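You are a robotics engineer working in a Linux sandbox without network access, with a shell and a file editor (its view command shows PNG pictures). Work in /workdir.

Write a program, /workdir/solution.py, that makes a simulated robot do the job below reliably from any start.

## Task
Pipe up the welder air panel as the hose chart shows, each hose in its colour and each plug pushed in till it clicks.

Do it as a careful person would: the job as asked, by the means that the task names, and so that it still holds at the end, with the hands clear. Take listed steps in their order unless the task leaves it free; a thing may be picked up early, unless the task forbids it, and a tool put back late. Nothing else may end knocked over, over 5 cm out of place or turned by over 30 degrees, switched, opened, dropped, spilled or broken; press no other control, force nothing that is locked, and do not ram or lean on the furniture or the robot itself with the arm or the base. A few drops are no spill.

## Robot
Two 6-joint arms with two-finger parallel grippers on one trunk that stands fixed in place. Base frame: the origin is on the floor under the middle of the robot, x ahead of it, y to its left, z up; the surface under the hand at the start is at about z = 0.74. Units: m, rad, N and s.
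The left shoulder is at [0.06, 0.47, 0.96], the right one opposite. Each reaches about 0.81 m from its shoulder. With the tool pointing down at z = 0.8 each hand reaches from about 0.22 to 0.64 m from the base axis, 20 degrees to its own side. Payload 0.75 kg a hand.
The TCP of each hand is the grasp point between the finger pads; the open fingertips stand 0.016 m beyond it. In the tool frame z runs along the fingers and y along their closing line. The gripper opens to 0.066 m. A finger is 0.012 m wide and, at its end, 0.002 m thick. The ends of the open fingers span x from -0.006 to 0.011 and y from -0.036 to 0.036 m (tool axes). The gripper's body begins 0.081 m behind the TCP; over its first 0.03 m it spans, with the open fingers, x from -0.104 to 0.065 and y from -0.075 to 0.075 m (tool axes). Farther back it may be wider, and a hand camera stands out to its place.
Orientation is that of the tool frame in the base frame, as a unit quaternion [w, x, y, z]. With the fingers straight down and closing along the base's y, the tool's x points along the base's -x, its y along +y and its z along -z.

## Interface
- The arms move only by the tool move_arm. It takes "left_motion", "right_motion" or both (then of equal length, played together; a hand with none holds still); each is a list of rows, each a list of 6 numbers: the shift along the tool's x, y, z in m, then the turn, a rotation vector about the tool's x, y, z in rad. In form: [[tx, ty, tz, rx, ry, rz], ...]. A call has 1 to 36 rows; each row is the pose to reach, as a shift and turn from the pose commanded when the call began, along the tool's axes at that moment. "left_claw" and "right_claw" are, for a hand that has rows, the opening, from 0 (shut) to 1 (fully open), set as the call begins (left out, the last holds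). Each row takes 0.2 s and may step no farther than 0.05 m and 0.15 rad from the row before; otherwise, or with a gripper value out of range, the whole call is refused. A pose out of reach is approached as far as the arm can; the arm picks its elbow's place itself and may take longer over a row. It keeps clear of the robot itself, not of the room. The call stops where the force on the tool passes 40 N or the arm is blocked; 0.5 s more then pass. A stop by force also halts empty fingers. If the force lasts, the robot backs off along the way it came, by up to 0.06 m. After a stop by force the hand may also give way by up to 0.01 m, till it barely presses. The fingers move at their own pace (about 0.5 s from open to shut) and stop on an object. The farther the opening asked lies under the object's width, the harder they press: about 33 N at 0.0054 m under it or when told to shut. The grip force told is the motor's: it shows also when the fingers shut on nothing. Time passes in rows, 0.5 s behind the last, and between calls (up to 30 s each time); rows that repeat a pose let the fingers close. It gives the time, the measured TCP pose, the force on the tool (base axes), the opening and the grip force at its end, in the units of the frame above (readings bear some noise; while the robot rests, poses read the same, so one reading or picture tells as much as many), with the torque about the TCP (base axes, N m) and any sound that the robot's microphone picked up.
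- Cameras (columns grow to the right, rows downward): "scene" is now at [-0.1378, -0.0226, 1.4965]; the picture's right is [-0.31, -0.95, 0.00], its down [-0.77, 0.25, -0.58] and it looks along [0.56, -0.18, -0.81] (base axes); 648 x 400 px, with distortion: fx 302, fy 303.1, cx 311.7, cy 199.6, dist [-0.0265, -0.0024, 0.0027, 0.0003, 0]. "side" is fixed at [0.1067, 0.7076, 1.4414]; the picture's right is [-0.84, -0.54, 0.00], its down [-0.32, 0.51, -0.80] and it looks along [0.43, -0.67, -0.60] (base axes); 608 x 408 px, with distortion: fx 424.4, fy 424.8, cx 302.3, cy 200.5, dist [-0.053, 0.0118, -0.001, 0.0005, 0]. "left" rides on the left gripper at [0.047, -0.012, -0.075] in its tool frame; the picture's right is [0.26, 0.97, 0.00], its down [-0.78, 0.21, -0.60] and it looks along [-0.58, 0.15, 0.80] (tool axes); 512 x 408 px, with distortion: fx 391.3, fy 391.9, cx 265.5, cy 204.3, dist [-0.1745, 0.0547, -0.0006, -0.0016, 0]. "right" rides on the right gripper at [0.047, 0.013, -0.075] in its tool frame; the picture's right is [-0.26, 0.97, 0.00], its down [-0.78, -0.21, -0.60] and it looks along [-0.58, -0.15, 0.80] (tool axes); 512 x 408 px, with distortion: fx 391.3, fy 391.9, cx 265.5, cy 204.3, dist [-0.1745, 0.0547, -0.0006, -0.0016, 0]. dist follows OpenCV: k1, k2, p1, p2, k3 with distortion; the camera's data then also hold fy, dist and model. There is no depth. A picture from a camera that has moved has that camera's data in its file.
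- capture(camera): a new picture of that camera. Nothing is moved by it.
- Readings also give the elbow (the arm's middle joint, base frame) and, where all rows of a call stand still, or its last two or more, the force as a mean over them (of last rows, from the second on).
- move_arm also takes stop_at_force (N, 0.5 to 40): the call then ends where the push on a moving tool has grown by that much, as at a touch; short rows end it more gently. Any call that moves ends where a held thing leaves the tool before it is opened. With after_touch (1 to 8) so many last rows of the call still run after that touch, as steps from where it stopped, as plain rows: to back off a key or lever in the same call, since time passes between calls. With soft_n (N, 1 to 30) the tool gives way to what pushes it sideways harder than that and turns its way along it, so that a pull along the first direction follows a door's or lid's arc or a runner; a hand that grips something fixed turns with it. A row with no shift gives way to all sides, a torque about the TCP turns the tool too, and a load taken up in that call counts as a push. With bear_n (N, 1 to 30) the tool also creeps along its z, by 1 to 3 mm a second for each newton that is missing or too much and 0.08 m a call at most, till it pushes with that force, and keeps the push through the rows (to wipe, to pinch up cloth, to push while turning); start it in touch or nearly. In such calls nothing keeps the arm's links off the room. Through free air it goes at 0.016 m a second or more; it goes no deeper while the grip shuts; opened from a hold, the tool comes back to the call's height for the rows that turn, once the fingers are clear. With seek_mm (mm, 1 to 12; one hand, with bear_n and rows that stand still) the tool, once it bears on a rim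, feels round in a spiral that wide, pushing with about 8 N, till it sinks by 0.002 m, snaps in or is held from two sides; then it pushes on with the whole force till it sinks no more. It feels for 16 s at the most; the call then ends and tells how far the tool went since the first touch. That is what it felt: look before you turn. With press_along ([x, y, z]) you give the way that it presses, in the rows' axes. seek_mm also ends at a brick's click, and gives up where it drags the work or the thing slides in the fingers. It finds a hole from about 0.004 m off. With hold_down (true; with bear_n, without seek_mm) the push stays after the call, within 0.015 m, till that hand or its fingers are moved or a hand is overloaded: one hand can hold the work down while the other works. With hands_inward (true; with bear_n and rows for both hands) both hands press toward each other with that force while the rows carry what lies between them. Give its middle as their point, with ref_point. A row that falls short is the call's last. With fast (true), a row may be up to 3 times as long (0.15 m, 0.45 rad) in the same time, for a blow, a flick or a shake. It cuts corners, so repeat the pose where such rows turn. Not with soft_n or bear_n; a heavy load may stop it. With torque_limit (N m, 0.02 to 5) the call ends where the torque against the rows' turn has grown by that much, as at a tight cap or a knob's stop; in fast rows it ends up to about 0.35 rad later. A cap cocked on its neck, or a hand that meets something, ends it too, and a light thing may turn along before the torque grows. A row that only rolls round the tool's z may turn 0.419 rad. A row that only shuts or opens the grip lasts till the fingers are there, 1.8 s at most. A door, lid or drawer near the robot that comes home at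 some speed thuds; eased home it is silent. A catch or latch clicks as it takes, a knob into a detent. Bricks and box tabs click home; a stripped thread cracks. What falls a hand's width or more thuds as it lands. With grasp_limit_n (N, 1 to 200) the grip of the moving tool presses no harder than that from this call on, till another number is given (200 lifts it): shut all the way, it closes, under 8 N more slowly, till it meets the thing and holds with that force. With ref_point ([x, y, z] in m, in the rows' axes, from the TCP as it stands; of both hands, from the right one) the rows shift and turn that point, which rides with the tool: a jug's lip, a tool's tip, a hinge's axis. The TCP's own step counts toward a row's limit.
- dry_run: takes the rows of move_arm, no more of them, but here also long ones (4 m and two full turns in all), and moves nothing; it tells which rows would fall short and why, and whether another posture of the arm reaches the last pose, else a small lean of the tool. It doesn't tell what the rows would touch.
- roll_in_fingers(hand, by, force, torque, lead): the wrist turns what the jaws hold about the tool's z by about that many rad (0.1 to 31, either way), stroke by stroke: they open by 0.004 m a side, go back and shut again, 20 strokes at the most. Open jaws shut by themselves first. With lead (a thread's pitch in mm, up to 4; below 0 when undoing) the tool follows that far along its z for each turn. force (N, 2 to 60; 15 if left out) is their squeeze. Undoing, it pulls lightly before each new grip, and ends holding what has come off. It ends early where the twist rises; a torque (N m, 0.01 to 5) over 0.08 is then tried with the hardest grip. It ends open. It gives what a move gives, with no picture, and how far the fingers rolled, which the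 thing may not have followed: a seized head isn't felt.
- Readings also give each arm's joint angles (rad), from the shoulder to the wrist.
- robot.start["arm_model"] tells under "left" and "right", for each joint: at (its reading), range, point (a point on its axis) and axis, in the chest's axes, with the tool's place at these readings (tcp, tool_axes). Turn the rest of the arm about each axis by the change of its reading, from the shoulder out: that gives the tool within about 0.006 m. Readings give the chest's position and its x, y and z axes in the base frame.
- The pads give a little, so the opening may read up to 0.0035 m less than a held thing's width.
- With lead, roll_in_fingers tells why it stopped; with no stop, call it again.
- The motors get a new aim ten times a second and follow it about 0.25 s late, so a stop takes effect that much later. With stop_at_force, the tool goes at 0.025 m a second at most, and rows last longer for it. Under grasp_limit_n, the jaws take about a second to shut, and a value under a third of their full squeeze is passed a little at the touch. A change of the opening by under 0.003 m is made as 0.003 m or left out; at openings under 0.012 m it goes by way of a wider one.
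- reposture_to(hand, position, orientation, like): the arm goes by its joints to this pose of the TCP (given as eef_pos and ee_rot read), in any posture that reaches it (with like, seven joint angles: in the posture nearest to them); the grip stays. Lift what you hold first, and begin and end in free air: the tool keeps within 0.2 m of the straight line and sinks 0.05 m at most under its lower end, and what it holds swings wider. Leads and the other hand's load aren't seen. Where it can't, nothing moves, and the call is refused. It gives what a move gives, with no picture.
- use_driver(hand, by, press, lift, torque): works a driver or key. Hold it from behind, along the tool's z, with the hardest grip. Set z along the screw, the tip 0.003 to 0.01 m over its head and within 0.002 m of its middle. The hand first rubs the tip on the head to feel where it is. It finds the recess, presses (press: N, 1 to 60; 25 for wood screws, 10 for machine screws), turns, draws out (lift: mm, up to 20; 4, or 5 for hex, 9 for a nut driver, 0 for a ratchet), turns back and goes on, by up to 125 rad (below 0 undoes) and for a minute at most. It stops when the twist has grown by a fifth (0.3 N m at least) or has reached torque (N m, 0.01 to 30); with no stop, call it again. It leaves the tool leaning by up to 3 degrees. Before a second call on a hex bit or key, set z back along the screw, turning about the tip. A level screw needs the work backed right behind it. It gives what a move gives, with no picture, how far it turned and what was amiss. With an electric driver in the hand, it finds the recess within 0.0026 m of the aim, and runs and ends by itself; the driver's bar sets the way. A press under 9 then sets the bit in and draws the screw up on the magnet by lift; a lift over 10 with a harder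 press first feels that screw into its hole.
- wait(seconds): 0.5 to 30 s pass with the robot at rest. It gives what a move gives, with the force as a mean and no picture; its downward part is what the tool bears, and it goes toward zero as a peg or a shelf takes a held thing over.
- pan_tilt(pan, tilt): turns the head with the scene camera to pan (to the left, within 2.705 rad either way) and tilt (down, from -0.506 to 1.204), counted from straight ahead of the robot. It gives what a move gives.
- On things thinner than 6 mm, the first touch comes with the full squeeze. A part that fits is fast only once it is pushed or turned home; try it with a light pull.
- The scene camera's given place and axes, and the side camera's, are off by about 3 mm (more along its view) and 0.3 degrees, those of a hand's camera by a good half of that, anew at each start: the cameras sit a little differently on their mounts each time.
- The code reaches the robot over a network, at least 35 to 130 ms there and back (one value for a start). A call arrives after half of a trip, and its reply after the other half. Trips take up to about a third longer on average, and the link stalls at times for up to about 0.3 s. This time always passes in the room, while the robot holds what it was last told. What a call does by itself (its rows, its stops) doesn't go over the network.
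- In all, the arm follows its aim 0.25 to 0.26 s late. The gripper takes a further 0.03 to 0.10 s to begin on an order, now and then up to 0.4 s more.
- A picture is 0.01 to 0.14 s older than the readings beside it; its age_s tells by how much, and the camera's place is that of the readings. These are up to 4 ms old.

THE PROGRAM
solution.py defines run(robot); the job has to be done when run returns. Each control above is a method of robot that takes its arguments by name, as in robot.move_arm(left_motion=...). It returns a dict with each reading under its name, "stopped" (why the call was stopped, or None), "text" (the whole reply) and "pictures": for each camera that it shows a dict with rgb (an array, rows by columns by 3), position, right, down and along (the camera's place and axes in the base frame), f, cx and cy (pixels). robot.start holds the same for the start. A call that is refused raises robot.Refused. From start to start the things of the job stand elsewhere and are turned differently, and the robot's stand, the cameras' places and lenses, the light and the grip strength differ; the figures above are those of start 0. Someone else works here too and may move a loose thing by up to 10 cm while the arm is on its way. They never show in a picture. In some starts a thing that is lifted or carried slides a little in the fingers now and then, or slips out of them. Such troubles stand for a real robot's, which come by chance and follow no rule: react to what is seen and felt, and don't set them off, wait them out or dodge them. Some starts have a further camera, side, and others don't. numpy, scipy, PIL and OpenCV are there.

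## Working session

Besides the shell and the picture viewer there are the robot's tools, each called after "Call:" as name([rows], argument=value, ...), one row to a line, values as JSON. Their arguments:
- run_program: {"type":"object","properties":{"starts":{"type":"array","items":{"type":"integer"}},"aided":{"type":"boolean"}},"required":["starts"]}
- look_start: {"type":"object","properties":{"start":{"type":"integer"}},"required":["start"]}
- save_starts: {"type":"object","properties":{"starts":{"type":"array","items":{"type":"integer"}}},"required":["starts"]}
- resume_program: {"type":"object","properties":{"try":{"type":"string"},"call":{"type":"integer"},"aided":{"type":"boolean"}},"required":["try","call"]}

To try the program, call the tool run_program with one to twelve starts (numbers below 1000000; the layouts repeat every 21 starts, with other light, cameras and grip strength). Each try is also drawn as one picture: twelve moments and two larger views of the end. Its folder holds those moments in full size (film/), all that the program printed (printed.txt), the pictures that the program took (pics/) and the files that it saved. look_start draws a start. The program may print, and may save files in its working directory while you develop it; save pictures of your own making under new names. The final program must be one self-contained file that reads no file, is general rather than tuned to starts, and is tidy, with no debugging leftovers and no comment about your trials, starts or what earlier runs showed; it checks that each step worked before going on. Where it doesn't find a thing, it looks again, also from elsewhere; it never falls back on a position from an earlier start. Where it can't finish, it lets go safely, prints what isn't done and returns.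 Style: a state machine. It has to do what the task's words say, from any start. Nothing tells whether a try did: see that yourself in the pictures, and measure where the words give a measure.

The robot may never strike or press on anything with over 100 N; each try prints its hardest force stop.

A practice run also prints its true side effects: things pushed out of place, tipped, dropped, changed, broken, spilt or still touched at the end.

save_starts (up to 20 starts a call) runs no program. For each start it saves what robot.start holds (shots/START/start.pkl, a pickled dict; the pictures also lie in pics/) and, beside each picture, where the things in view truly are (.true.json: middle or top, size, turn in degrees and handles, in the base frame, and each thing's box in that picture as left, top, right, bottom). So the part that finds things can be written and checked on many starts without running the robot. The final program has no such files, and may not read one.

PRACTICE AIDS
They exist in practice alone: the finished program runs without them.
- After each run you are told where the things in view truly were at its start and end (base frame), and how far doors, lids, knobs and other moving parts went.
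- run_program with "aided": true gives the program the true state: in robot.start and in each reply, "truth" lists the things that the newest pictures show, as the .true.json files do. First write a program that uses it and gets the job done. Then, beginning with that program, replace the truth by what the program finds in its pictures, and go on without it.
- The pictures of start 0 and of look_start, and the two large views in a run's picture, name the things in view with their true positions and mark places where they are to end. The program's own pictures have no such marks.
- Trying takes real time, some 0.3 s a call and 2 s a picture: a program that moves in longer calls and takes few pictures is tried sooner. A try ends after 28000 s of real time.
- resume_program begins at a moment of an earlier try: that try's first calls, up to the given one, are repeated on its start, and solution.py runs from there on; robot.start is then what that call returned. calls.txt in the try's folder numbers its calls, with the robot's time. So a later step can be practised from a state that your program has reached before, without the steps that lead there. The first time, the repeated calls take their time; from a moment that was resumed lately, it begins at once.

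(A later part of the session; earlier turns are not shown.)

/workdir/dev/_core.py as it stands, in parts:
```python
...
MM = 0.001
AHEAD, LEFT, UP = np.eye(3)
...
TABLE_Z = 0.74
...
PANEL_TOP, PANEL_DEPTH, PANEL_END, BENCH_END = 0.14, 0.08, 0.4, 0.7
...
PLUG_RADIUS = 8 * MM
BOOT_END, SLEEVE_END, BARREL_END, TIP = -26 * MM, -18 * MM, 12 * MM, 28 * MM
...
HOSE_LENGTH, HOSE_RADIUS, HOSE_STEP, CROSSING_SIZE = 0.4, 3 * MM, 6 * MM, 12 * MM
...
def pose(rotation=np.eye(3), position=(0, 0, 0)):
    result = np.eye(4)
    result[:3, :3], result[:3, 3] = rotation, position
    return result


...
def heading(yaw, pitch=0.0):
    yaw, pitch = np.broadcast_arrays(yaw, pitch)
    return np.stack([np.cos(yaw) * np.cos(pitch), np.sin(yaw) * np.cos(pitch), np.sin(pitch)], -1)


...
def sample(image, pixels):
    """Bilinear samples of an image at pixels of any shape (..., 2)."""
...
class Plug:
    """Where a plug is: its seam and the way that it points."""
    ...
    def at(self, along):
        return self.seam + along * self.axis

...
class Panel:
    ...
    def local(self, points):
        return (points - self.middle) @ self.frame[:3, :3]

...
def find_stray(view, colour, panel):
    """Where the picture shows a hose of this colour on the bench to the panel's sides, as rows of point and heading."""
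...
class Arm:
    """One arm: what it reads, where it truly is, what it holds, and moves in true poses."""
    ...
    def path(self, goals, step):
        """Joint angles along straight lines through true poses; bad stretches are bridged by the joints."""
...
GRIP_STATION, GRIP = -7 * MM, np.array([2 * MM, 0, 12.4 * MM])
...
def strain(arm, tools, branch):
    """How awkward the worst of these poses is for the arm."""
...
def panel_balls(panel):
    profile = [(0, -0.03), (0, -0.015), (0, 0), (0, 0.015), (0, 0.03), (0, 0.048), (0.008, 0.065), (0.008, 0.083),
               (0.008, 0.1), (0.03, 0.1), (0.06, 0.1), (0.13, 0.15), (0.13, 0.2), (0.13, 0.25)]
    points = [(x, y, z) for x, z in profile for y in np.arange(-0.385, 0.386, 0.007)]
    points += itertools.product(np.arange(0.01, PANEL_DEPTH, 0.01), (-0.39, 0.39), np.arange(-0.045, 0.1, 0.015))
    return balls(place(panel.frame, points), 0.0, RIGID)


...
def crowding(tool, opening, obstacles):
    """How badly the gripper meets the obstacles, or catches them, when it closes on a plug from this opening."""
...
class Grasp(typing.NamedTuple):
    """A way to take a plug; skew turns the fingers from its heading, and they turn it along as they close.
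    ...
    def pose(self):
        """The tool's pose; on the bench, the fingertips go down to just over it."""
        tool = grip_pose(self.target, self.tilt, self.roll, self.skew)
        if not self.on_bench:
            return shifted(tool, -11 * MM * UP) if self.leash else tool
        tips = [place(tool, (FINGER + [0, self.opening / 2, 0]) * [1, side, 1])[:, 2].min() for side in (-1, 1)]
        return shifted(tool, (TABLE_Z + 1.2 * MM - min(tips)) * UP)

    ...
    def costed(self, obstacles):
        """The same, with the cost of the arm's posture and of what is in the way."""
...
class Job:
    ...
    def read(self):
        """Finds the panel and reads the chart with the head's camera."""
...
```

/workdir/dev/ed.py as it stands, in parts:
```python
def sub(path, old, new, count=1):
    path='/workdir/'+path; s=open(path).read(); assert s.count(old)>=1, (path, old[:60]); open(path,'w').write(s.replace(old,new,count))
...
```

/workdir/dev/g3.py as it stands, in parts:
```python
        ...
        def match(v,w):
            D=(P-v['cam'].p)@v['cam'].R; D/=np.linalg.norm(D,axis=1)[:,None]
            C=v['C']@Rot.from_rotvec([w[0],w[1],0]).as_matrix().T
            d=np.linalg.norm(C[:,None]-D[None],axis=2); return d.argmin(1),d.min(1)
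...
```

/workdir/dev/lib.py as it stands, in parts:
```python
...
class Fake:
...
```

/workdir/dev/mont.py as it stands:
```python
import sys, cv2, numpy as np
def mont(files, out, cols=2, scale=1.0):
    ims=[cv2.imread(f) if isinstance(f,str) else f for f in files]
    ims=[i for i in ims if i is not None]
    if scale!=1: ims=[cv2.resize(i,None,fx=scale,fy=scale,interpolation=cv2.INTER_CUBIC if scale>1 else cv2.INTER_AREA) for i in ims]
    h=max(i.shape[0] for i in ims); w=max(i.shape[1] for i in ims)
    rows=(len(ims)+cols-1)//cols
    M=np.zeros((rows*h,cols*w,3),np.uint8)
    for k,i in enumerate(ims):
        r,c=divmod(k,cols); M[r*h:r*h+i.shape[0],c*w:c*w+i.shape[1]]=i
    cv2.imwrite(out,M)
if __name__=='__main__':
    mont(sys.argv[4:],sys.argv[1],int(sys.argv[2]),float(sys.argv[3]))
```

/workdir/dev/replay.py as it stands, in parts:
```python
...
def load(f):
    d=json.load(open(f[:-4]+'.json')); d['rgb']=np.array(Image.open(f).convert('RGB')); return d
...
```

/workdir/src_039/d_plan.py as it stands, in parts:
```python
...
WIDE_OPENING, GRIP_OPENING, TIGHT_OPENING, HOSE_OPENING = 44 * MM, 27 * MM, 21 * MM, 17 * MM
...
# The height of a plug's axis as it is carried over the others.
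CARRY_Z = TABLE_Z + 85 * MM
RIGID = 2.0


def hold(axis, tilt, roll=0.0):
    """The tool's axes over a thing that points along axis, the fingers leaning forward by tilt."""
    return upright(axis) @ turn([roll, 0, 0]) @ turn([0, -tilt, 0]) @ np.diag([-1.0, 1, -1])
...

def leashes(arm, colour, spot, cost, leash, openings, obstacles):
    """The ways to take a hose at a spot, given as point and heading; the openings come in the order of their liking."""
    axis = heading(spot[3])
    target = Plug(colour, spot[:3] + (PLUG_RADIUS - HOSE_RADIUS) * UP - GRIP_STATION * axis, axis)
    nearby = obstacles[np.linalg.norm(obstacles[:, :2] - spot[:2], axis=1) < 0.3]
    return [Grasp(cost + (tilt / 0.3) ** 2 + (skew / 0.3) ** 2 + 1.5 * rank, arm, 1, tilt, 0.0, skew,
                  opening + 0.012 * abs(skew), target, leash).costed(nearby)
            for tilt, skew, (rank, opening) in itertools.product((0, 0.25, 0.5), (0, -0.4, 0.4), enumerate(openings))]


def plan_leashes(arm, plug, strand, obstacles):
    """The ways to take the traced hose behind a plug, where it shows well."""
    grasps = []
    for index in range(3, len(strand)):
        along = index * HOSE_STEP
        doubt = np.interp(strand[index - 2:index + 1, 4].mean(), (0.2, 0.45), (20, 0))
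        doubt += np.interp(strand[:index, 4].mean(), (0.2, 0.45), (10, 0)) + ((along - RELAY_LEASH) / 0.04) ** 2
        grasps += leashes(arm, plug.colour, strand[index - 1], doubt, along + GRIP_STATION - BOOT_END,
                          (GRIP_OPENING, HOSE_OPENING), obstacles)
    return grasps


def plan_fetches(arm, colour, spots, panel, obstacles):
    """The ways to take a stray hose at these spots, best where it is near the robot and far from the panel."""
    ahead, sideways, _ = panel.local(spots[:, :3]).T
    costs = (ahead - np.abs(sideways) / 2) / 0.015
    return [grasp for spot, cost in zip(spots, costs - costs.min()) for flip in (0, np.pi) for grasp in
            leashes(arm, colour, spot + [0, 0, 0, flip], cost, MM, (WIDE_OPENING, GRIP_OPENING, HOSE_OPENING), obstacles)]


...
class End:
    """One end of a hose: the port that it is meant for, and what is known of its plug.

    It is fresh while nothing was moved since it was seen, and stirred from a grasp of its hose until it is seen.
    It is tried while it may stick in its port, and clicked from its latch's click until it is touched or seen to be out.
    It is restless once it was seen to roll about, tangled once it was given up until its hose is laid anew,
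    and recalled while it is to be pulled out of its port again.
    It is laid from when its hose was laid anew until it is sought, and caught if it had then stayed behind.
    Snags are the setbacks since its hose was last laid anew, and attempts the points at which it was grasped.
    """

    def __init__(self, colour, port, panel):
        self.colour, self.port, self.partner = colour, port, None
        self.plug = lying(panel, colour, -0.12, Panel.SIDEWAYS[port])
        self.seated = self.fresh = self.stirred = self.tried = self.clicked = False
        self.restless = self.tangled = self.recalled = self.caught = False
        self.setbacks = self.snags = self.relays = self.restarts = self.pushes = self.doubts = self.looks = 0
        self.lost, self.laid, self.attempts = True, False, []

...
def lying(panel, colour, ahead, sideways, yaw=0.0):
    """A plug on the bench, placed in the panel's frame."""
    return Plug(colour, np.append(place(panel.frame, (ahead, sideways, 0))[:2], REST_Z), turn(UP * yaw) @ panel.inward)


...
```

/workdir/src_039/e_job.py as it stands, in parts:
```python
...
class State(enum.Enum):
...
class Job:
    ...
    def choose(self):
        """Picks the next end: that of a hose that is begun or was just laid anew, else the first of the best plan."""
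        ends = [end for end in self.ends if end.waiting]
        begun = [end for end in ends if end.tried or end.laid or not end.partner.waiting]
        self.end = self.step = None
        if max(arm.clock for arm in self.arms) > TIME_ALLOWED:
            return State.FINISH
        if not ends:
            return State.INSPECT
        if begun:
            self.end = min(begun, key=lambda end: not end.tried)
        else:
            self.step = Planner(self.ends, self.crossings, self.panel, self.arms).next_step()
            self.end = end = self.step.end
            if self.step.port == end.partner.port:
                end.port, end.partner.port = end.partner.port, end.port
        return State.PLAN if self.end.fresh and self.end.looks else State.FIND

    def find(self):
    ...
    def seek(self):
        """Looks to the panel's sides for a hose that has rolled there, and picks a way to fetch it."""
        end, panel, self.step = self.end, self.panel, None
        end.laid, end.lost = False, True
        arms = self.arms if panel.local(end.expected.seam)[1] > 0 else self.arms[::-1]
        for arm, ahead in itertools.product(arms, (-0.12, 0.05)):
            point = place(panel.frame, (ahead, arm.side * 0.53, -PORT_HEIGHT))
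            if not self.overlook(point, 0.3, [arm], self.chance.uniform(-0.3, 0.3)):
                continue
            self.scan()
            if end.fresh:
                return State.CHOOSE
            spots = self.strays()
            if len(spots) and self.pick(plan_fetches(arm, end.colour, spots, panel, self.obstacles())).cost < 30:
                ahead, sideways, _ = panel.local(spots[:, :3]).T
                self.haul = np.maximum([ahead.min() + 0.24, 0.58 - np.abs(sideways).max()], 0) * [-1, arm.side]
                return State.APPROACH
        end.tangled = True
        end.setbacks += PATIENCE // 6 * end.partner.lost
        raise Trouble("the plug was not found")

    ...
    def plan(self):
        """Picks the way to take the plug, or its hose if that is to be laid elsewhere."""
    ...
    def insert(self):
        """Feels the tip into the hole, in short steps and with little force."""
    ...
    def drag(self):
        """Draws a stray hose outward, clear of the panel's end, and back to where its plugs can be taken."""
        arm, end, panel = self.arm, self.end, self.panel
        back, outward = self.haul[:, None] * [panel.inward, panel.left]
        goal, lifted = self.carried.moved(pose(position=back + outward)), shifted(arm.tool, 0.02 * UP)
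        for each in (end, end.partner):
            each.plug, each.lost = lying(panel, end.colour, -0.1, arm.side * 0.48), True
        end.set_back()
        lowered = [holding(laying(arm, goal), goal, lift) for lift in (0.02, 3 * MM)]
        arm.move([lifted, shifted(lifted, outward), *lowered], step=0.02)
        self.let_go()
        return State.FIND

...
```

```bash
cd /workdir; cat dev/r192c.py; cat dev/span.py; cat dev/tail.py | cut -c1-220; sed -n '515,545p;895,935p' runs/041_start192/calls.txt | cut -c1-120 | paste - - -
```

```text
from lib import *
V=pickle.load(open('/tmp/v192.pkl','rb'))
start=pickle.load(open('/workdir/shots/192/start.pkl','rb'))
arm=Arm(Fake(start),'right'); print(arm.chain.upper,arm.chain.fore,arm.chain.hand)
t,v,panel=V[951]; spots=find_stray(v,'red',panel); ob=panel_balls(panel)
for spot in spots[np.argsort(spots[:,1])]:
    res=[]
    for flip in (0,np.pi):
        axis=heading(spot[3]+flip)
        target=Plug('red',spot[:3]+(PLUG_RADIUS-HOSE_RADIUS)*UP-GRIP_STATION*axis,axis)
        for tilt,roll,skew in itertools.product((0,.25,.5,.75,1.0),(0,-.2,.2,-.4,.4),(0,-.4,.4,-.7,.7)):
            g=Grasp(0,arm,1,tilt,roll,skew,0.03,target,MM); tool=g.pose()
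            res.append((g.costed(ob).cost,strain(arm,[tool],1),crowding(tool,0.03,ob),tilt,roll,skew))
    res=np.array(res); k=res[:,0].argmin()
    print((panel.local(spot[:3])[:2]*1000).round(),int(np.degrees(spot[3])),'best',res[k].round(2),'reachable',np.isfinite(res[:,1]).sum(),'free',np.isfinite(res[:,1]+res[:,2]).sum())
import glob,json,sys
from PIL import Image, ImageDraw
def key(f): return int(f.split('/')[-1].split('_')[0])
run,t0,t1,step=sys.argv[1],float(sys.argv[2]),float(sys.argv[3]),int(sys.argv[4])
fs=[f for f in sorted(glob.glob(f'/workdir/runs/{run}/pics/*.png'),key=key) if key(f)>0]
caps=[l.split() for l in open(f'/workdir/runs/{run}/calls.txt') if 'capture' in l]
sel=[(f,c) for f,c in zip(fs,caps) if t0<=float(c[1])<=t1][::step]
W,H,C=213,170,6
if len(sel)<=16: W,H,C=320,255,4
S=Image.new('RGB',(W*C,H*((len(sel)+C-1)//C)))
for k,(f,c) in enumerate(sel):
    im=Image.open(f).convert('RGB').resize((W,H),Image.LANCZOS)
    ImageDraw.Draw(im).text((3,3),f"#{c[0]} {c[1]}s {f.split('_')[-1][0]}",fill=(255,0,255)); S.paste(im,(W*(k%C),H*(k//C)))
S.save('/workdir/pics/a.png'); print(len(sel))


# ---- development recorder ----
import pickle as _pk, time as _tm, traceback as _tb
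_inner_run = run
_LIMIT = LIMIT_PLACEHOLDER
_REC = None
def _n(v, k=1000, d=1): return '[' + ' '.join('%.*f' % (d, k * x) for x in np.ravel(v)) + ']'
def _show(p): return '%s %s yaw %.0f pitch %.0f s %.2f' % (p.colour, _n(p.seam), np.degrees(np.arctan2(p.axis[1], p.axis[0])), np.degrees(np.arcsin(p.axis[2])), p.score)
class _Rec:
    def __init__(s, robot):
        s._r = robot; s.start = robot.start; s.Refused = robot.Refused; s.log = []; s.clock = 0; s.views = {}; s.truth = []; s.job = None; s.f = None
        s._add('start', {}, robot.start)
    def _add(s, name, kw, r):
        d = {k: v for k, v in r.items() if k != 'pictures'}
        d['pictures'] = {c: {k: (v if k != 'rgb' else cv2.imencode('.png', v)[1].tobytes()) for k, v in p.items()} for c, p in r.get('pictures', {}).items()}
        s.log.append((name, kw, d)); s.clock = r.get('clock', s.clock)
        if name == 'capture': s.truth = [t for t in r.get('truth', []) if 'plug' in t['name']]
    def __getattr__(s, name):
        f = getattr(s._r, name)
        def g(**kw):
            r = f(**kw); s._add(name, kw, r)
            ex = [l for l in r['text'].split(chr(10)) if not l.startswith(('clock', 'left_', 'right_', 'chest', 'head', 'taken', 'stops so far')) and 'allow a turn' not in l]
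            if ex or name != 'move_arm' and kw.get('camera') not in HANDS: print('    #%d' % (len(s.log) - 1), name, kw.get('camera', ''), ' | '.join(ex))
            return r
        return g
def _true(p):
    T = [t for t in _REC.truth if np.linalg.norm(np.array(t['centre']) - p.seam) < 0.02]
    if not T: return ''
    t = min(T, key=lambda t: np.linalg.norm(np.array(t['centre']) - p.seam)); a = heading(np.radians(t['yaw'] + 90), np.radians(90 - t['tilt']))
    return ' TRUE d%s yaw %.0f pitch %.0f' % (_n(p.seam - np.array(t['centre']) + 0.001 * a), (t['yaw'] + 270) % 360 - 180, 90 - t['tilt'])
def _wrap(cls, name, after=None, before=None):
    f = getattr(cls, name)
    def g(self, *a, **k):
        if before:
            r = before(self, *a, **k)
            if r is not None: return r
        r = f(self, *a, **k)
        if after: after(self, r, *a, **k)
        return r
    setattr(cls, name, g)
def _state(name):
    def b(j):
        _REC.job = j
        if name == 'choose' and (_LIMIT < 16 and sum(e.seated for e in j.ends) >= _LIMIT or _REC.clock - _REC.log[0][2]['clock'] > 85 * _LIMIT + 60): return State.FINISH
        p = j.way
        print('%s %s t=%.0f #%d' % (name.upper(), '%s%d' % (j.end.colour, j.end.port) if name != 'choose' and j.end else '', _REC.clock, len(_REC.log) - 1), ('%s b%d tilt %.2f roll %.2f skew %.1f open %.0f cost %.1f at %
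    _wrap(Job, name, before=b)
def _loc(p): return '%s/%.0f/%.0f s%.2f' % (_n(_REC.job.panel.local(p.seam) + [0, 0, PORT_HEIGHT], d=0), np.degrees(np.arctan2(p.axis[1], p.axis[0])), np.degrees(np.arcsin(p.axis[2])), p.score)
for _s in State:
    if _s is not State.DONE: _state(_s.name.lower())
def _moved(a, r, goals, **k):
    g = goals[-1]
    print('    move', a.hand[0], _n(g[:3, 3], d=0), 'err', _n((a.tool - g)[:3, 3]), 'F', _n(a.force, 1, 0), 'gap %.1f' % (a.gap * 1000), 'q', _n(a.joints, 1, 2))
_wrap(Arm, 'move', _moved)
def _gave(a, r, force, point): _REC.f = np.linalg.norm(force)
_wrap(Arm, 'give', _gave)
def _slid(a, r, goal, lead, pulse=False):
    if a.held is None: return print('    feel err', _n((a.tool - goal)[:3, 3]), 'z %.1f' % (1000 * a.tool[2, 3]), 'F', _n(a.force, 1, 0))
    print('    push tip', _n(_REC.job.tip_error()), 'F', _n(a.force, 1), 'gap %.1f' % (a.gap * 1000), 'f %s' % ('%.0f' % _REC.f if _REC.f is not None else '-')); _REC.f = None
_wrap(Arm, 'slide', _slid)
def _looked(a, v, hidden=()):
    j = _REC.job; i = len(_REC.log) - 1
    _REC.views[i] = dict(frame=v.frame, tool=v.tool, gap=a.gap, hand=a.hand, panel=a.calibration.state[:4].copy(), state=a.calibration.state.copy(), held=a.held and (a.held.colour, a.held.seam, a.held.axis, a.held.score)
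    print('  #%d look rings %s' % (i, [int(r) for r in v.rings]), '' if a.held is None else 'held %s pitch %.1f yaw %.1f s %.2f tip %s%s' % (_n(a.held.at(GRIP_STATION) - GRIP), np.degrees(np.arctan2(a.held.axis[2], -a.he
_wrap(Arm, 'look', _looked)
def _noted(j, r, view, colours=None):
    for e in j.ends:
        if e.__dict__.pop('_new', 0): print('      %s%d' % ('*' if e is j.end else ' ', e.port), e.colour, _loc(e.plug), 'SEATED' if e.seated else '', _true(e.plug))
_wrap(Job, 'note', _noted)
_wrap(End, 'see', lambda e, r, p: setattr(e, '_new', 1))
_wrap(Job, 'set_down', lambda j, r: print('    laid', _loc(j.end.plug)))
_wrap(Arm, 'grip', lambda a, r, o: print('    grip gap %.1f' % (a.gap * 1000), 'force', _REC.log[-1][2].get(a.hand + '_gripper_force')))
def _strayed(j, r):
    globals().get('_X', {})['spots'] = r
    if len(r): P = j.panel.local(r[:, :3]); print('      strays', len(r), 'from', _n(P.min(0)[:2], d=0), 'to', _n(P.max(0)[:2], d=0))
_wrap(Job, 'strays', _strayed)
_spot = spot_hose
def spot_hose(view, colour, panel, taken):
    r = _spot(view, colour, panel, taken); print('      SPOTS', [_n(panel.local(p)[:2], d=0) for p in r]); return r
def _weighed(p, r, crossings):
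    if r.any(): print('      BURDENS', ['%s%d under %s%d %d' % (p.hoses[a][0].colour, p.hoses[a][0].port, p.hoses[b][0].colour, p.hoses[b][0].port, r[a, b]) for a, b in zip(*np.nonzero(r))])
_wrap(Planner, 'weigh', _weighed)
_fip = find_in_port
def find_in_port(view, colour, panel, port):
    p = _fip(view, colour, panel, port)
    print('      NOTE port %d %s' % (port, colour), 'none' if p is None else 'depth %.1f s%.2f' % (1000 * (panel.depth(p, port) - SEATED_DEPTH), p.score))
    return p
EXTRA_PLACEHOLDER
def run(robot):
    import sys
    global _REC
    _REC = rec = _Rec(robot); t = _tm.time(); out = sys.stdout; sys.stdout = open('trace.txt', 'w'); np.set_printoptions(suppress=True, linewidth=200); err = ''
    try:
        _inner_run(rec)
        rec.capture(camera='scene')
    except Exception:
        print(_tb.format_exc()); err = _tb.format_exc()[-300:]
    finally:
        _pk.dump(rec.log, open('log.pkl', 'wb')); _pk.dump(rec.views, open('views.pkl', 'wb')); sys.stdout.close(); sys.stdout = out
        print('NOT' if not all(e.seated for e in rec.job.ends) else 'ALL', 'seated', sum(e.seated for e in rec.job.ends), 'setbacks', sum(e.setbacks for e in rec.job.ends), 'clock %.0f real %.0f' % (rec.clock, _tm.time()
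515 788.3 s capture	516 791.9 s move_arm	517 792.0 s capture
518 797.0 s move_arm	519 797.1 s capture	520 803.1 s move_arm
521 803.2 s capture	522 805.8 s move_arm	523 805.9 s capture
524 812.2 s move_arm	525 812.3 s capture	526 813.5 s move_arm
527 814.3 s move_arm	528 815.1 s move_arm	529 815.9 s move_arm
530 816.6 s move_arm	531 817.4 s move_arm	532 818.2 s move_arm
533 819.0 s move_arm	534 820.2 s move_arm	535 822.1 s move_arm
536 823.7 s move_arm	537 825.5 s move_arm	538 829.5 s move_arm
539 829.6 s capture	540 831.6 s move_arm	541 831.7 s capture
542 834.6 s move_arm	543 834.7 s capture	544 836.6 s move_arm
545 836.7 s capture	895 1278.7 s move_arm	896 1278.8 s capture
897 1279.8 s move_arm	898 1280.5 s move_arm	899 1281.3 s move_arm
900 1282.1 s move_arm	901 1282.9 s move_arm	902 1283.6 s move_arm
903 1284.4 s move_arm	904 1286.0 s move_arm	905 1287.6 s move_arm
906 1288.4 s move_arm	907 1289.5 s move_arm	908 1291.1 s move_arm
909 1294.6 s move_arm	910 1295.8 s move_arm	911 1295.8 s capture
912 1297.0 s move_arm	913 1297.0 s capture	914 1299.1 s move_arm
915 1299.2 s capture	916 1301.8 s move_arm	917 1303.0 s move_arm
918 1303.1 s capture	919 1305.2 s move_arm	920 1305.3 s capture
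921 1308.1 s move_arm	922 1309.7 s move_arm	923 1309.8 s capture
924 1311.3 s move_arm	925 1311.5 s capture	926 1314.0 s move_arm
927 1314.1 s capture	928 1316.8 s move_arm	929 1318.0 s move_arm
930 1318.0 s capture	931 1320.4 s move_arm	932 1320.5 s capture
933 1323.3 s move_arm	934 1324.9 s move_arm	935 1325.0 s capture
```

View /workdir/runs/041_start192/film.png

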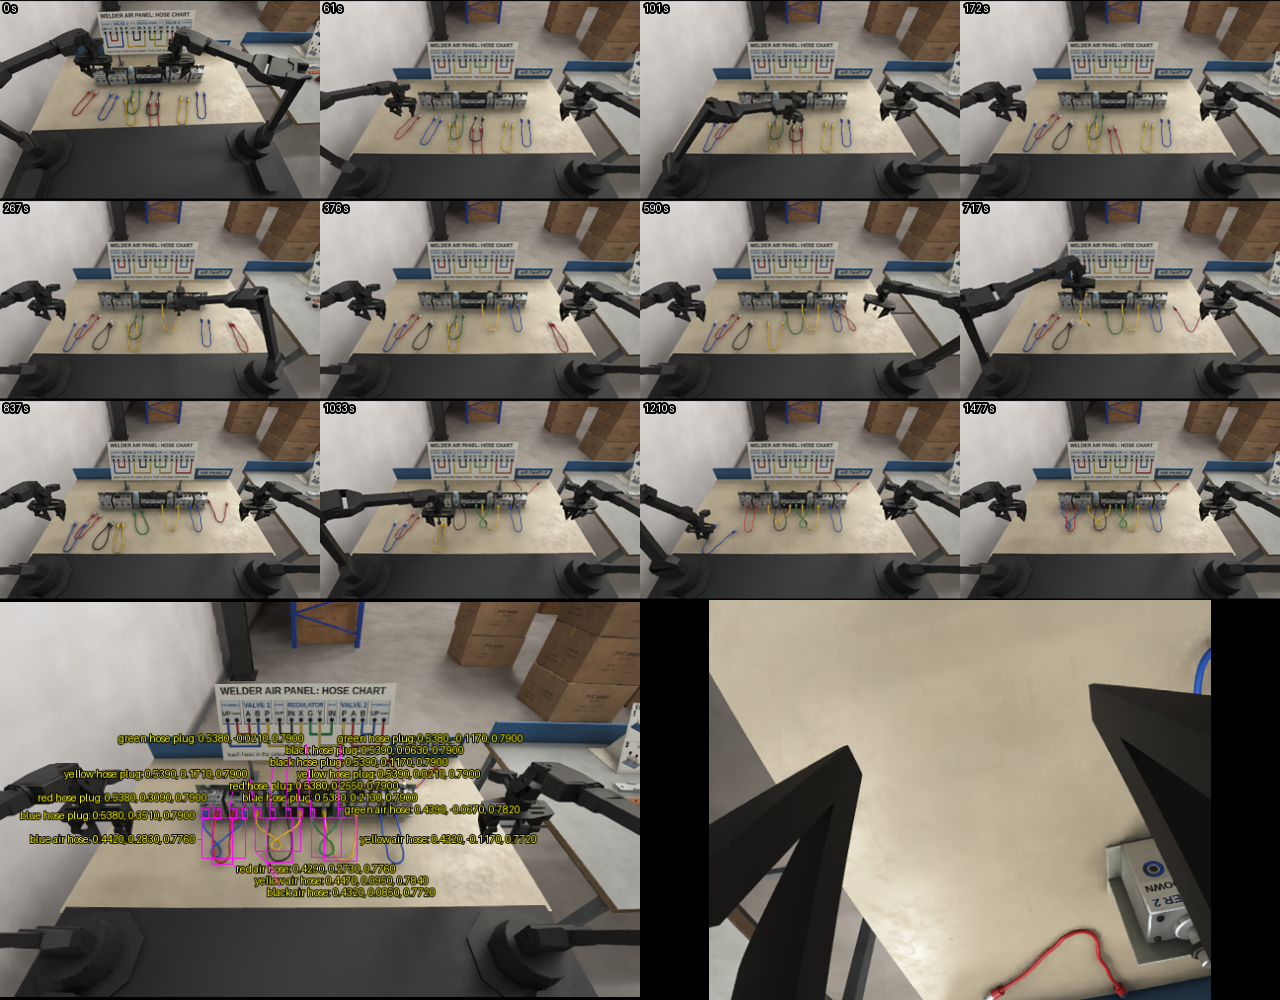

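```bash
cd /workdir; cat > dev/feel1.py <<'E'
import glob,re,numpy as np
rows=[]
for f in sorted(glob.glob('/workdir/runs/0[34]*/trace.txt')):
    L=open(f).read().split('\n')
    for i,l in enumerate(L):
        if l.startswith('GRASP'):
            j=i+1; seq=[]; gap=None
            while j<len(L) and not re.match(r'[A-Z_]+ ',L[j]):
                m=re.match(r'\s+feel err \[(\S+) (\S+) (\S+)\] z (\S+) F \[(\S+) (\S+) (\S+)\]',L[j])
                if m: seq.append((float(m[4]),float(m[7]),float(m[3])))
                m=re.match(r'\s+grip gap (\S+)',L[j])
                if m and gap is None: gap=float(m[1])
                j+=1
            rows.append((f.split('/')[-2],l,seq,gap,L[j] if j<len(L) else ''))
print(len(rows)); print(rows[0][1])
le=[r for r in rows if r[3] is not None and r[3]<8 and r[2] and r[2][-1][0]<765]
print(len(le))
for r in le:
    if r[3]<1: print('EMPTY',r[0],r[1][:110],' '.join('%.1f/%.0f'%s[:2] for s in r[2]))
import random; random.seed(1)
for r in random.sample([r for r in le if r[3]>=1],26): print('ok %.1f'%r[3],r[1][22:80],' '.join('%.1f/%.0f'%s[:2] for s in r[2]))
E
python dev/feel1.py | cut -c1-230
```

```text
1031
GRASP yellow9 t=448 #15 r b1 tilt 0.00 roll 0.00 skew 0.0 open 27 cost 0.0 at [-136 -272 7]/-30/-8 s0.79 leash 97 land [-140 -48 8]/1/0 s0.00 over 0
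270
EMPTY 031_start134 GRASP yellow9 t=874 #561 r b1 tilt 0.00 roll 0.00 skew 0.0 open 27 cost 0.3 at [-103 -64 7]/85/-3 s0.95 leash  765.7/3 762.3/4 761.4/9 760.8/16
EMPTY 031_start143 GRASP red12 t=147 #76 r b1 tilt 0.00 roll 0.00 skew 0.0 open 27 cost 2.6 at [-138 -71 8]/35/3 s0.76 leash 115  765.3/4 760.5/3 758.9/4 758.6/10
EMPTY 035_start138 GRASP blue13 t=1218 #295 r b1 tilt 0.25 roll 0.00 skew 0.0 open 27 cost 1.5 at [-292 -243 8]/135/0 s0.92 leash 767.4/5 762.6/6 762.1/15
EMPTY 037_start152 GRASP black6 t=295 #154 r b1 tilt 0.00 roll 0.00 skew 0.0 open 27 cost 0.0 at [-130 -66 7]/-48/-7 s0.91 leash  765.0/3 762.4/4 761.6/6 761.1/9
EMPTY 037_start152 GRASP yellow9 t=1014 #701 r b1 tilt 0.55 roll 0.06 skew 0.0 open 27 cost 0.3 at [-80 -271 7]/-72/-1 s0.91 766.0/4 765.5/4 761.0/3 759.8/3 757.4/3 757.1/6
EMPTY 037_start155 GRASP blue13 t=878 #592 r b1 tilt 0.00 roll 0.00 skew 0.0 open 27 cost 0.1 at [-94 -220 8]/25/5 s0.89 leash 10 765.7/3 761.9/5 760.9/11
EMPTY 037_start157 GRASP blue0 t=967 #658 l b1 tilt 0.00 roll 0.00 skew 0.0 open 27 cost 0.2 at [-121 353 6]/-15/1 s0.98 leash 91 765.6/3 761.4/5 761.0/14
EMPTY 040_start170 GRASP green8 t=604 #434 r b1 tilt 0.00 roll 0.00 skew 0.0 open 27 cost 0.0 at [-120 -37 8]/-14/-0 s0.75 leash  766.1/4 761.7/3 760.2/5 759.9/9 759.6/17
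EMPTY 040_start171 GRASP green8 t=480 #299 r b1 tilt 0.50 roll 0.00 skew -0.4 open 22 cost 7.0 at [-45 -340 8]/-49/0 s0.91 leash  765.9/2 762.0/2 759.8/2 759.7/2 758.6/4 758.5/9
EMPTY 040_start172 GRASP green10 t=151 #79 l b1 tilt 0.00 roll 0.00 skew 0.0 open 27 cost 0.1 at [-76 160 8]/-6/-0 s0.99 leash 10 765.6/4 762.9/3 761.1/6 760.9/12
EMPTY 040_start172 GRASP green10 t=818 #546 r b1 tilt 0.50 roll 0.00 skew 0.4 open 32 cost 6.0 at [-66 -128 8]/14/0 s0.92 leash 9 767.5/3 763.1/3 762.6/3 760.8/6 760.1/8 759.7/11
EMPTY 040_start173 GRASP black6 t=209 #109 r b1 tilt 0.00 roll 0.00 skew 0.0 open 27 cost 1.6 at [-124 -82 7]/-4/0 s0.80 leash 91 765.2/4 762.1/4 760.1/5 759.9/8 759.5/14
EMPTY 040_start178 GRASP yellow9 t=198 #97 r b1 tilt 0.00 roll 0.00 skew 0.0 open 27 cost 0.0 at [-103 -45 8]/11/2 s0.95 leash 97 766.5/3 761.8/3 759.5/6 759.4/6 759.2/10
ok 4.8  b1 tilt 0.00 roll 0.00 skew 0.0 open 27 cost 0.0 at [-87  766.9/4 761.3/4 760.2/3 757.9/3 756.1/7 756.0/9
ok 4.6 7 l b1 tilt 0.00 roll 0.00 skew 0.0 open 27 cost 0.0 at [- 765.4/3 761.3/3 759.4/4 757.1/5 756.9/7 756.8/16
ok 5.3 l b1 tilt 0.25 roll 0.00 skew 0.0 open 27 cost 1.8 at [-15 766.2/2 763.8/3 761.2/4 758.2/3 757.3/3 757.1/5
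ok 4.4  b1 tilt 0.00 roll 0.00 skew 0.0 open 27 cost 0.0 at [-63  764.9/3 759.6/4 759.3/3 759.3/3 757.6/3 756.7/6
ok 4.8  l b1 tilt 0.00 roll 0.00 skew 0.0 open 27 cost 0.0 at [-6 766.3/4 762.1/4 759.4/3 759.2/6 758.7/14
ok 4.1 12 l b1 tilt 0.00 roll 0.00 skew 0.0 open 27 cost 2.1 at [ 764.5/3 760.7/3 760.7/3 759.5/3 755.7/7 755.8/5
ok 4.8 0 l b1 tilt 0.00 roll 0.00 skew 0.0 open 27 cost 0.0 at [- 766.8/3 761.8/4 757.8/5 757.7/3 757.6/8 757.5/18
ok 4.9 r b1 tilt 0.00 roll 0.00 skew 0.0 open 27 cost 0.0 at [-14 766.0/2 760.2/2 757.3/2 757.0/2 756.5/3 756.4/10
ok 4.6 l b1 tilt 0.00 roll 0.00 skew 0.0 open 27 cost 0.0 at [-12 764.2/3 761.6/4 759.4/4 758.4/3 755.9/2 755.8/4
ok 4.3 20 l b1 tilt 0.00 roll 0.00 skew 0.0 open 27 cost 1.9 at [ 765.7/4 762.0/4 757.8/4 757.0/3 755.5/7 755.5/10
ok 4.7 0 l b1 tilt 0.00 roll 0.00 skew 0.0 open 27 cost 0.0 at [- 766.0/3 762.0/3 757.9/4 757.8/6 757.9/13
ok 4.9 l b1 tilt 0.00 roll 0.00 skew 0.0 open 27 cost 0.0 at [-94 765.4/4 762.8/4 758.7/4 757.9/6 757.8/11
ok 5.0 4 r b1 tilt 0.45 roll 0.06 skew 0.0 open 21 cost 15.6 at [ 762.0/4 761.4/4 760.1/6 760.0/15
ok 4.8  b1 tilt 0.00 roll 0.00 skew 0.0 open 27 cost 0.0 at [-113 766.0/5 762.2/4 760.0/4 757.8/3 754.8/5 754.2/8
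ok 4.3 73 r b1 tilt 0.25 roll 0.00 skew 0.0 open 27 cost 0.9 at [ 770.0/4 763.6/4 759.0/3 757.4/3 757.2/6 757.1/11
ok 4.7 9 l b1 tilt 0.00 roll 0.00 skew 0.0 open 27 cost 0.0 at [- 767.1/3 759.6/4 758.4/2 758.2/3 757.9/9 758.0/5
ok 5.2 4 r b1 tilt 0.25 roll 0.00 skew 0.0 open 27 cost 2.6 at [- 770.0/3 763.4/2 758.5/2 758.7/1 757.2/2 756.9/5
ok 4.8 2 l b1 tilt 0.00 roll 0.00 skew 0.0 open 27 cost 0.3 at [- 766.8/3 763.4/3 756.9/2 756.2/3 756.2/3 756.1/2
ok 4.7 0 l b1 tilt 0.00 roll 0.00 skew 0.0 open 27 cost 0.0 at [- 766.9/3 762.2/4 758.5/4 758.0/3 757.2/8 757.1/12
ok 4.7  b1 tilt 0.00 roll 0.00 skew 0.0 open 27 cost 0.0 at [-53  766.7/3 759.6/2 759.3/3 758.0/4 756.3/3 755.5/6
ok 4.4 7 l b1 tilt 0.00 roll 0.00 skew 0.0 open 27 cost 0.0 at [- 766.9/4 760.1/4 759.1/4 758.8/4 756.5/3 755.2/8
ok 4.4 57 l b1 tilt 0.00 roll 0.00 skew 0.0 open 27 cost 0.1 at [ 766.1/3 762.3/4 757.5/2 757.1/2 757.0/2 755.2/4
ok 4.1 5 r b1 tilt 0.00 roll 0.00 skew 0.0 open 27 cost 0.0 at [- 767.0/4 760.3/3 758.2/3 757.9/3 756.7/4 756.0/9
ok 4.5  b1 tilt 0.00 roll 0.00 skew 0.0 open 27 cost 0.0 at [-60  765.6/4 761.1/4 760.3/3 757.6/3 755.9/5 755.9/11
ok 4.4 0 r b1 tilt 0.25 roll 0.00 skew 0.0 open 27 cost 1.8 at [- 766.8/2 766.6/3 761.9/3 759.4/2 757.2/4 755.8/6
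ok 4.6  l b1 tilt 0.00 roll 0.00 skew 0.0 open 27 cost 0.0 at [-1 765.5/4 761.1/4 759.6/3 757.1/4 756.9/4 755.9/8
```

```bash
cd /workdir/dev; cat lib.py | head -40; cat > r192d.py <<'E'
from lib import *
import time
V=pickle.load(open('/tmp/v192.pkl','rb'))
start=pickle.load(open('/workdir/shots/192/start.pkl','rb'))
arm=Arm(Fake(start),'right'); print(arm.chain.upper,arm.chain.fore,arm.chain.hand,arm.chain.shoulder,PANEL_DEPTH,PANEL_END,BENCH_END,HOSE_LENGTH)
t,v,panel=V[951]; spots=find_stray(v,'red',panel); ob=panel_balls(panel); print(panel.middle)
for spot in spots[np.argsort(spots[:,1])]:
    res=[]
    for flip in (0,np.pi):
        axis=heading(spot[3]+flip)
        target=Plug('red',spot[:3]+(PLUG_RADIUS-HOSE_RADIUS)*UP-GRIP_STATION*axis,axis)
        for tilt,roll,skew in itertools.product((0,.25,.5,.6,.7,.85),(0,),(0,-.4,.4,-.6,.6,-.8,.8)):
            g=Grasp(0,arm,1,tilt,roll,skew,0.03,target,MM); tool=g.pose()
            res.append((g.costed(ob).cost,strain(arm,[tool],1),crowding(tool,0.03,ob),tilt,roll,skew))
    res=np.array(res); k=res[:,0].argmin()
    print((panel.local(spot[:3])[:2]*1000).round(),int(np.degrees(spot[3])),'best',res[k].round(2),'reachable',np.isfinite(res[:,1]).sum(),'free',np.isfinite(res[:,1]+res[:,2]).sum())
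print(sorted(V))
E
python r192d.py
```

```text
import sys,glob,pickle,time,json
sys.path.insert(0,'/workdir/dev')
import importlib.util
open('/workdir/dev/_core.py','w').write(''.join(open(f).read() for f in sorted(glob.glob('/workdir/src/[a-z]_*.py'))))
from _core import *
from mont import mont
np.set_printoptions(precision=4,suppress=True,linewidth=170)
def loadlog(d): return pickle.load(open(('/workdir/runs/'+d if '/' not in d else d)+'/log.pkl','rb'))
def pic(entry,c=None):
    ps=entry[2]['pictures']; c=c or list(ps)[0]; p=dict(ps[c])
    p['rgb']=cv2.imdecode(np.frombuffer(p['rgb'],np.uint8),1); return p
class Fake:
    def __init__(s,start): s.start=start
def bgr(view): return np.ascontiguousarray((view.rgb[...,::-1]*255).astype(np.uint8))
def draw(im,view,plug,k=1,text=None):
    pts,_,c=outline(plug,view.eye); pts=place(pose(upright(plug.axis),plug.seam),pts)
    for u,cc in zip(view.project(pts),c): cv2.circle(im,tuple(np.round(((u+.5)*k-.5)*8).astype(int)),8,(255,0,255) if cc else (255,255,0),-1,cv2.LINE_AA,3)
    cv2.putText(im,text or '%.2f'%plug.score,tuple((view.project(plug.seam)*k+[15,0]).astype(int)),0,0.5,(0,0,255),1)
def tplugs(truth):
    out=[]
    for t in truth:
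        if 'plug' in t['name']:
            a=heading(np.radians(t['yaw']+90),np.radians(90-t['tilt'])); out.append(Plug(t['name'].split()[0],np.array(t['centre'])-0.001*a,a))
    return out
def views(run):
    V=pickle.load(open('/workdir/runs/%s/views.pkl'%run,'rb'))
    class D(dict):
        def __getitem__(s,i):
            import copy; v=copy.copy(dict.__getitem__(s,i)); v.rgb=v.rgb.astype(np.float32)/255; v.smooth=cv2.GaussianBlur(v.rgb,(0,0),0.6); v.open=v.open.astype(np.float32); v.maps={}; return v
    return D(V)
def crop(view,centre,half=(70,95),k=3):
    c=np.round(centre).astype(int); im=(np.clip(view.rgb[...,::-1]*1.3,0,1)**0.75*255).astype(np.uint8)
    im=cv2.copyMakeBorder(im,200,200,200,200,0)[c[1]+200-half[1]:c[1]+200+half[1],c[0]+200-half[0]:c[0]+200+half[0]]
    im=cv2.resize(im,None,fx=k,fy=k,interpolation=cv2.INTER_CUBIC); o=c-np.array(half)
    def dot(us,col,r=8):
        for u in np.reshape(us,(-1,2)): cv2.circle(im,tuple(np.round(((u-o+.5)*k-.5)*8).astype(int).tolist()),r,col,-1,cv2.LINE_AA,3)
    return im,dot

def overlay(v,p,half=(60,85),k=3,text=''):
    im,dot=crop(v,v.project(p.at(-0.004)),half,k); pts,_,cc=outline(p,v.eye); u=v.project(place(pose(upright(p.axis),p.seam),pts)); vis=v.visible(u)
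0.30589746648182614 0.2999864830288192 0.19971642396157607 [ 0.0599 -0.4701  0.9601] 0.08 0.4 0.7 0.4
[0.5568 0.0036 0.79  ]
[ 258. -532.] 132 best [inf inf  0.  0.  0.  0.] reachable 0 free 0
[ 250. -522.] 132 best [inf inf  0.  0.  0.  0.] reachable 0 free 0
[ 240. -512.] 132 best [inf inf  0.  0.  0.  0.] reachable 0 free 0
[ 230. -504.] 144 best [inf inf  0.  0.  0.  0.] reachable 1 free 1
[ 220. -496.] 144 best [5.14 5.14 0.   0.85 0.   0.8 ] reachable 3 free 2
[ 208. -488.] 144 best [3.01 3.01 0.   0.7  0.   0.6 ] reachable 5 free 3
[ 190. -472.] 132 best [5.82 1.96 3.86 0.6  0.   0.8 ] reachable 9 free 2
[ 172. -456.] 144 best [1.53 0.33 1.2  0.6  0.   0.8 ] reachable 13 free 3
[ 160. -442.] 119 best [inf inf inf  0.  0.  0.] reachable 12 free 0
[ 156. -430.] 96 best [ 1.62  1.62  0.    0.85  0.   -0.8 ] reachable 7 free 3
[ 166. -412.] 36 best [inf inf inf  0.  0.  0.] reachable 14 free 0
[ 186. -404.] 12 best [inf inf inf  0.  0.  0.] reachable 10 free 0
[ 202. -402.] 0 best [4.42 4.36 0.06 0.85 0.   0.6 ] reachable 5 free 1
[ 216. -402.] 0 best [inf inf  0.  0.  0.  0.] reachable 2 free 0
[ 230. -402.] 12 best [inf inf  0.  0.  0.  0.] reachable 0 free 0
[407, 409, 423, 425, 427, 429, 442, 444, 446, 450, 452, 454, 495, 497, 499, 503, 505, 507, 509, 511, 513, 515, 517, 519, 521, 523, 525, 539, 541, 543, 547, 549, 551, 911, 913, 915, 918, 920, 923, 925, 927, 930, 932, 935, 937, 939, 942, 944, 947, 949, 951]
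```

```bash
cd /workdir/dev; cat > /tmp/e.py <<'E'
import sys; sys.path.insert(0,'/workdir/dev')
from ed import *
P='/workdir/src/d_plan.py'; J='/workdir/src/e_job.py'
sub(P,'''CARRY_Z = TABLE_Z + 85 * MM
RIGID = 2.0
''','''CARRY_Z = TABLE_Z + 85 * MM
RIGID = 2.0
# The tilts, skews and openings with which a hose is taken: behind its plug, and when it has strayed, perhaps far off.
LEASH_HOLDS = (0, 0.25, 0.5), (0, -0.4, 0.4), (GRIP_OPENING, HOSE_OPENING)
FETCH_HOLDS = (0, 0.3, 0.55, 0.7, 0.85), (0, -0.4, 0.4, -0.75, 0.75), (WIDE_OPENING, GRIP_OPENING, HOSE_OPENING)
''')
sub(P,'''def leashes(arm, colour, spot, cost, leash, openings, obstacles):
    """The ways to take a hose at a spot, given as point and heading; the openings come in the order of their liking."""
    axis = heading(spot[3])
''','''def leashes(arm, colour, spot, cost, leash, holds, obstacles):
    """The ways to take a hose at a spot, given as point and heading; the openings come in the order of their liking."""
    axis, (tilts, skews, openings) = heading(spot[3]), holds
''')
sub(P,'''itertools.product((0, 0.25, 0.5), (0, -0.4, 0.4), enumerate(openings))]''','''itertools.product(tilts, skews, enumerate(openings))]''')
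sub(P,'''along + GRIP_STATION - BOOT_END,
                          (GRIP_OPENING, HOSE_OPENING), obstacles)''','''along + GRIP_STATION - BOOT_END, LEASH_HOLDS, obstacles)''')
sub(P,'''    return [grasp for spot, cost in zip(spots, costs - costs.min()) for flip in (0, np.pi) for grasp in
            leashes(arm, colour, spot + [0, 0, 0, flip], cost, MM, (WIDE_OPENING, GRIP_OPENING, HOSE_OPENING), obstacles)]''','''    return [grasp for spot, cost in zip(spots, costs - costs.min()) for flip in (0, np.pi)
            for grasp in leashes(arm, colour, spot + [0, 0, 0, flip], cost, MM, FETCH_HOLDS, obstacles)]''')
sub(P,'''    It is laid from when its hose was laid anew until it is sought, and caught if it had then stayed behind.
''','''    It is laid from when its hose was laid anew until it is sought, and caught if it had then stayed behind.
    It is strayed from when its hose was seen beside the panel until that is fetched or sought again.
''')
sub(P,'''self.restless = self.tangled = self.recalled = self.caught = False''','''self.restless = self.tangled = self.recalled = self.caught = self.strayed = False''')
sub(J,'''        """Picks the next end: that of a hose that is begun or was just laid anew, else the first of the best plan."""
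        ends = [end for end in self.ends if end.waiting]
        begun = [end for end in ends if end.tried or end.laid or not end.partner.waiting]
''','''        """Picks the next end: that of a hose that is begun, was just laid anew or strays, else the first of the best plan."""
        ends = [end for end in self.ends if end.waiting]
        begun = [end for end in ends if end.tried or end.laid or end.strayed or not end.partner.waiting]
''')
sub(J,'''        return State.PLAN if self.end.fresh and self.end.looks else State.FIND
''','''        if self.end.strayed:
            return State.SEEK
        return State.PLAN if self.end.fresh and self.end.looks else State.FIND
''')
sub(J,'''        end.laid, end.lost = False, True
''','''        end.laid, end.strayed, end.lost = False, False, True
''')
sub(J,'''* [-1, arm.side]
                return State.APPROACH''','''* [-1, arm.side]
                end.strayed = True
                return State.APPROACH''')
sub(J,'''            each.plug, each.lost = lying(panel, end.colour, -0.1, arm.side * 0.48), True
''','''            each.plug, each.lost, each.strayed = lying(panel, end.colour, -0.1, arm.side * 0.48), True, False
''')
E
python /tmp/e.py; cat > r192e.py <<'E'
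from lib import *
import time
V=pickle.load(open('/tmp/v192.pkl','rb'))
start=pickle.load(open('/workdir/shots/192/start.pkl','rb'))
arm=Arm(Fake(start),'right')
for i in (521,523,525,539,947,949,951):
    t,v,panel=V[i]; spots=find_stray(v,'red',panel); ob=panel_balls(panel)
    if not len(spots): print(i,'none'); continue
    t0=time.process_time(); G=plan_fetches(arm,'red',spots,panel,ob); G.sort(key=lambda g:g.cost); print(i,len(spots),len(G),'cpu %.1f'%(time.process_time()-t0))
    for g in G[:4]: print('   cost %.1f tilt %.2f skew %.2f open %.0f'%(g.cost,g.tilt,g.skew,g.opening*1000),(panel.local(g.target.at(GRIP_STATION))*1000).round(),'yaw',np.degrees(np.arctan2(g.target.axis[1],g.target.axis[0])).round())
E
python r192e.py; awk 'length>130' ../src/*.py
```

```text
521 none
523 22 1188 cpu 0.4
   cost 0.0 tilt 0.00 skew 0.00 open 44 [-188. -510.  -42.] yaw 120.0
   cost 0.0 tilt 0.00 skew 0.00 open 44 [-188. -510.  -42.] yaw -60.0
   cost 0.3 tilt 0.00 skew 0.00 open 44 [-176. -524.  -42.] yaw -36.0
   cost 0.5 tilt 0.00 skew 0.00 open 44 [-190. -492.  -42.] yaw 72.0
525 8 432 cpu 0.2
   cost 0.0 tilt 0.00 skew 0.00 open 44 [-188. -512.  -42.] yaw 120.0
   cost 0.0 tilt 0.00 skew 0.00 open 44 [-188. -512.  -42.] yaw -60.0
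   cost 0.1 tilt 0.00 skew 0.00 open 44 [-192. -500.  -42.] yaw 96.0
   cost 0.1 tilt 0.00 skew 0.00 open 44 [-192. -500.  -42.] yaw -84.0
539 23 1242 cpu 0.4
   cost 0.0 tilt 0.00 skew 0.00 open 44 [-182. -482.  -42.] yaw 120.0
   cost 0.0 tilt 0.00 skew 0.00 open 44 [-182. -482.  -42.] yaw -60.0
   cost 0.3 tilt 0.00 skew 0.00 open 44 [-184. -470.  -42.] yaw 84.0
   cost 0.3 tilt 0.00 skew 0.00 open 44 [-184. -470.  -42.] yaw -96.0
947 14 756 cpu 0.2
   cost inf tilt 0.00 skew 0.00 open 44 [ 174. -408.  -42.] yaw 24.0
   cost inf tilt 0.00 skew 0.00 open 27 [ 174. -408.  -42.] yaw 24.0
   cost inf tilt 0.00 skew 0.00 open 17 [ 174. -408.  -42.] yaw 24.0
   cost inf tilt 0.00 skew -0.40 open 49 [ 174. -408.  -42.] yaw 24.0
949 16 864 cpu 0.2
   cost inf tilt 0.00 skew 0.00 open 44 [ 182. -406.  -42.] yaw 12.0
   cost inf tilt 0.00 skew 0.00 open 27 [ 182. -406.  -42.] yaw 12.0
   cost inf tilt 0.00 skew 0.00 open 17 [ 182. -406.  -42.] yaw 12.0
   cost inf tilt 0.00 skew -0.40 open 49 [ 182. -406.  -42.] yaw 12.0
951 15 810 cpu 0.2
   cost inf tilt 0.00 skew 0.00 open 44 [ 216. -402.  -42.] yaw 0.0
   cost inf tilt 0.00 skew 0.00 open 27 [ 216. -402.  -42.] yaw 0.0
   cost inf tilt 0.00 skew 0.00 open 17 [ 216. -402.  -42.] yaw 0.0
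   cost inf tilt 0.00 skew -0.40 open 49 [ 216. -402.  -42.] yaw 0.0Traceback (most recent call last):
  File "/tmp/e.py", line 4, in <module>
    sub(P,'''CARRY_Z = TABLE_Z + 85 * MM
    ~~~^^^^^^^^^^^^^^^^^^^^^^^^^^^^^^^^^
    RIGID = 2.0
    ^^^^^^^^^^^
    ...<4 lines>...
    FETCH_HOLDS = (0, 0.3, 0.55, 0.7, 0.85), (0, -0.4, 0.4, -0.75, 0.75), (WIDE_OPENING, GRIP_OPENING, HOSE_OPENING)
    ^^^^^^^^^^^^^^^^^^^^^^^^^^^^^^^^^^^^^^^^^^^^^^^^^^^^^^^^^^^^^^^^^^^^^^^^^^^^^^^^^^^^^^^^^^^^^^^^^^^^^^^^^^^^^^^^
    ''')
    ^^^^
  File "/workdir/dev/ed.py", line 2, in sub
    path='/workdir/'+path; s=open(path).read(); assert s.count(old)>=1, (path, old[:60]); open(path,'w').write(s.replace(old,new,count))
                             ~~~~^^^^^^
FileNotFoundError: [Errno 2] No such file or directory: '/workdir//workdir/src/d_plan.py'
```

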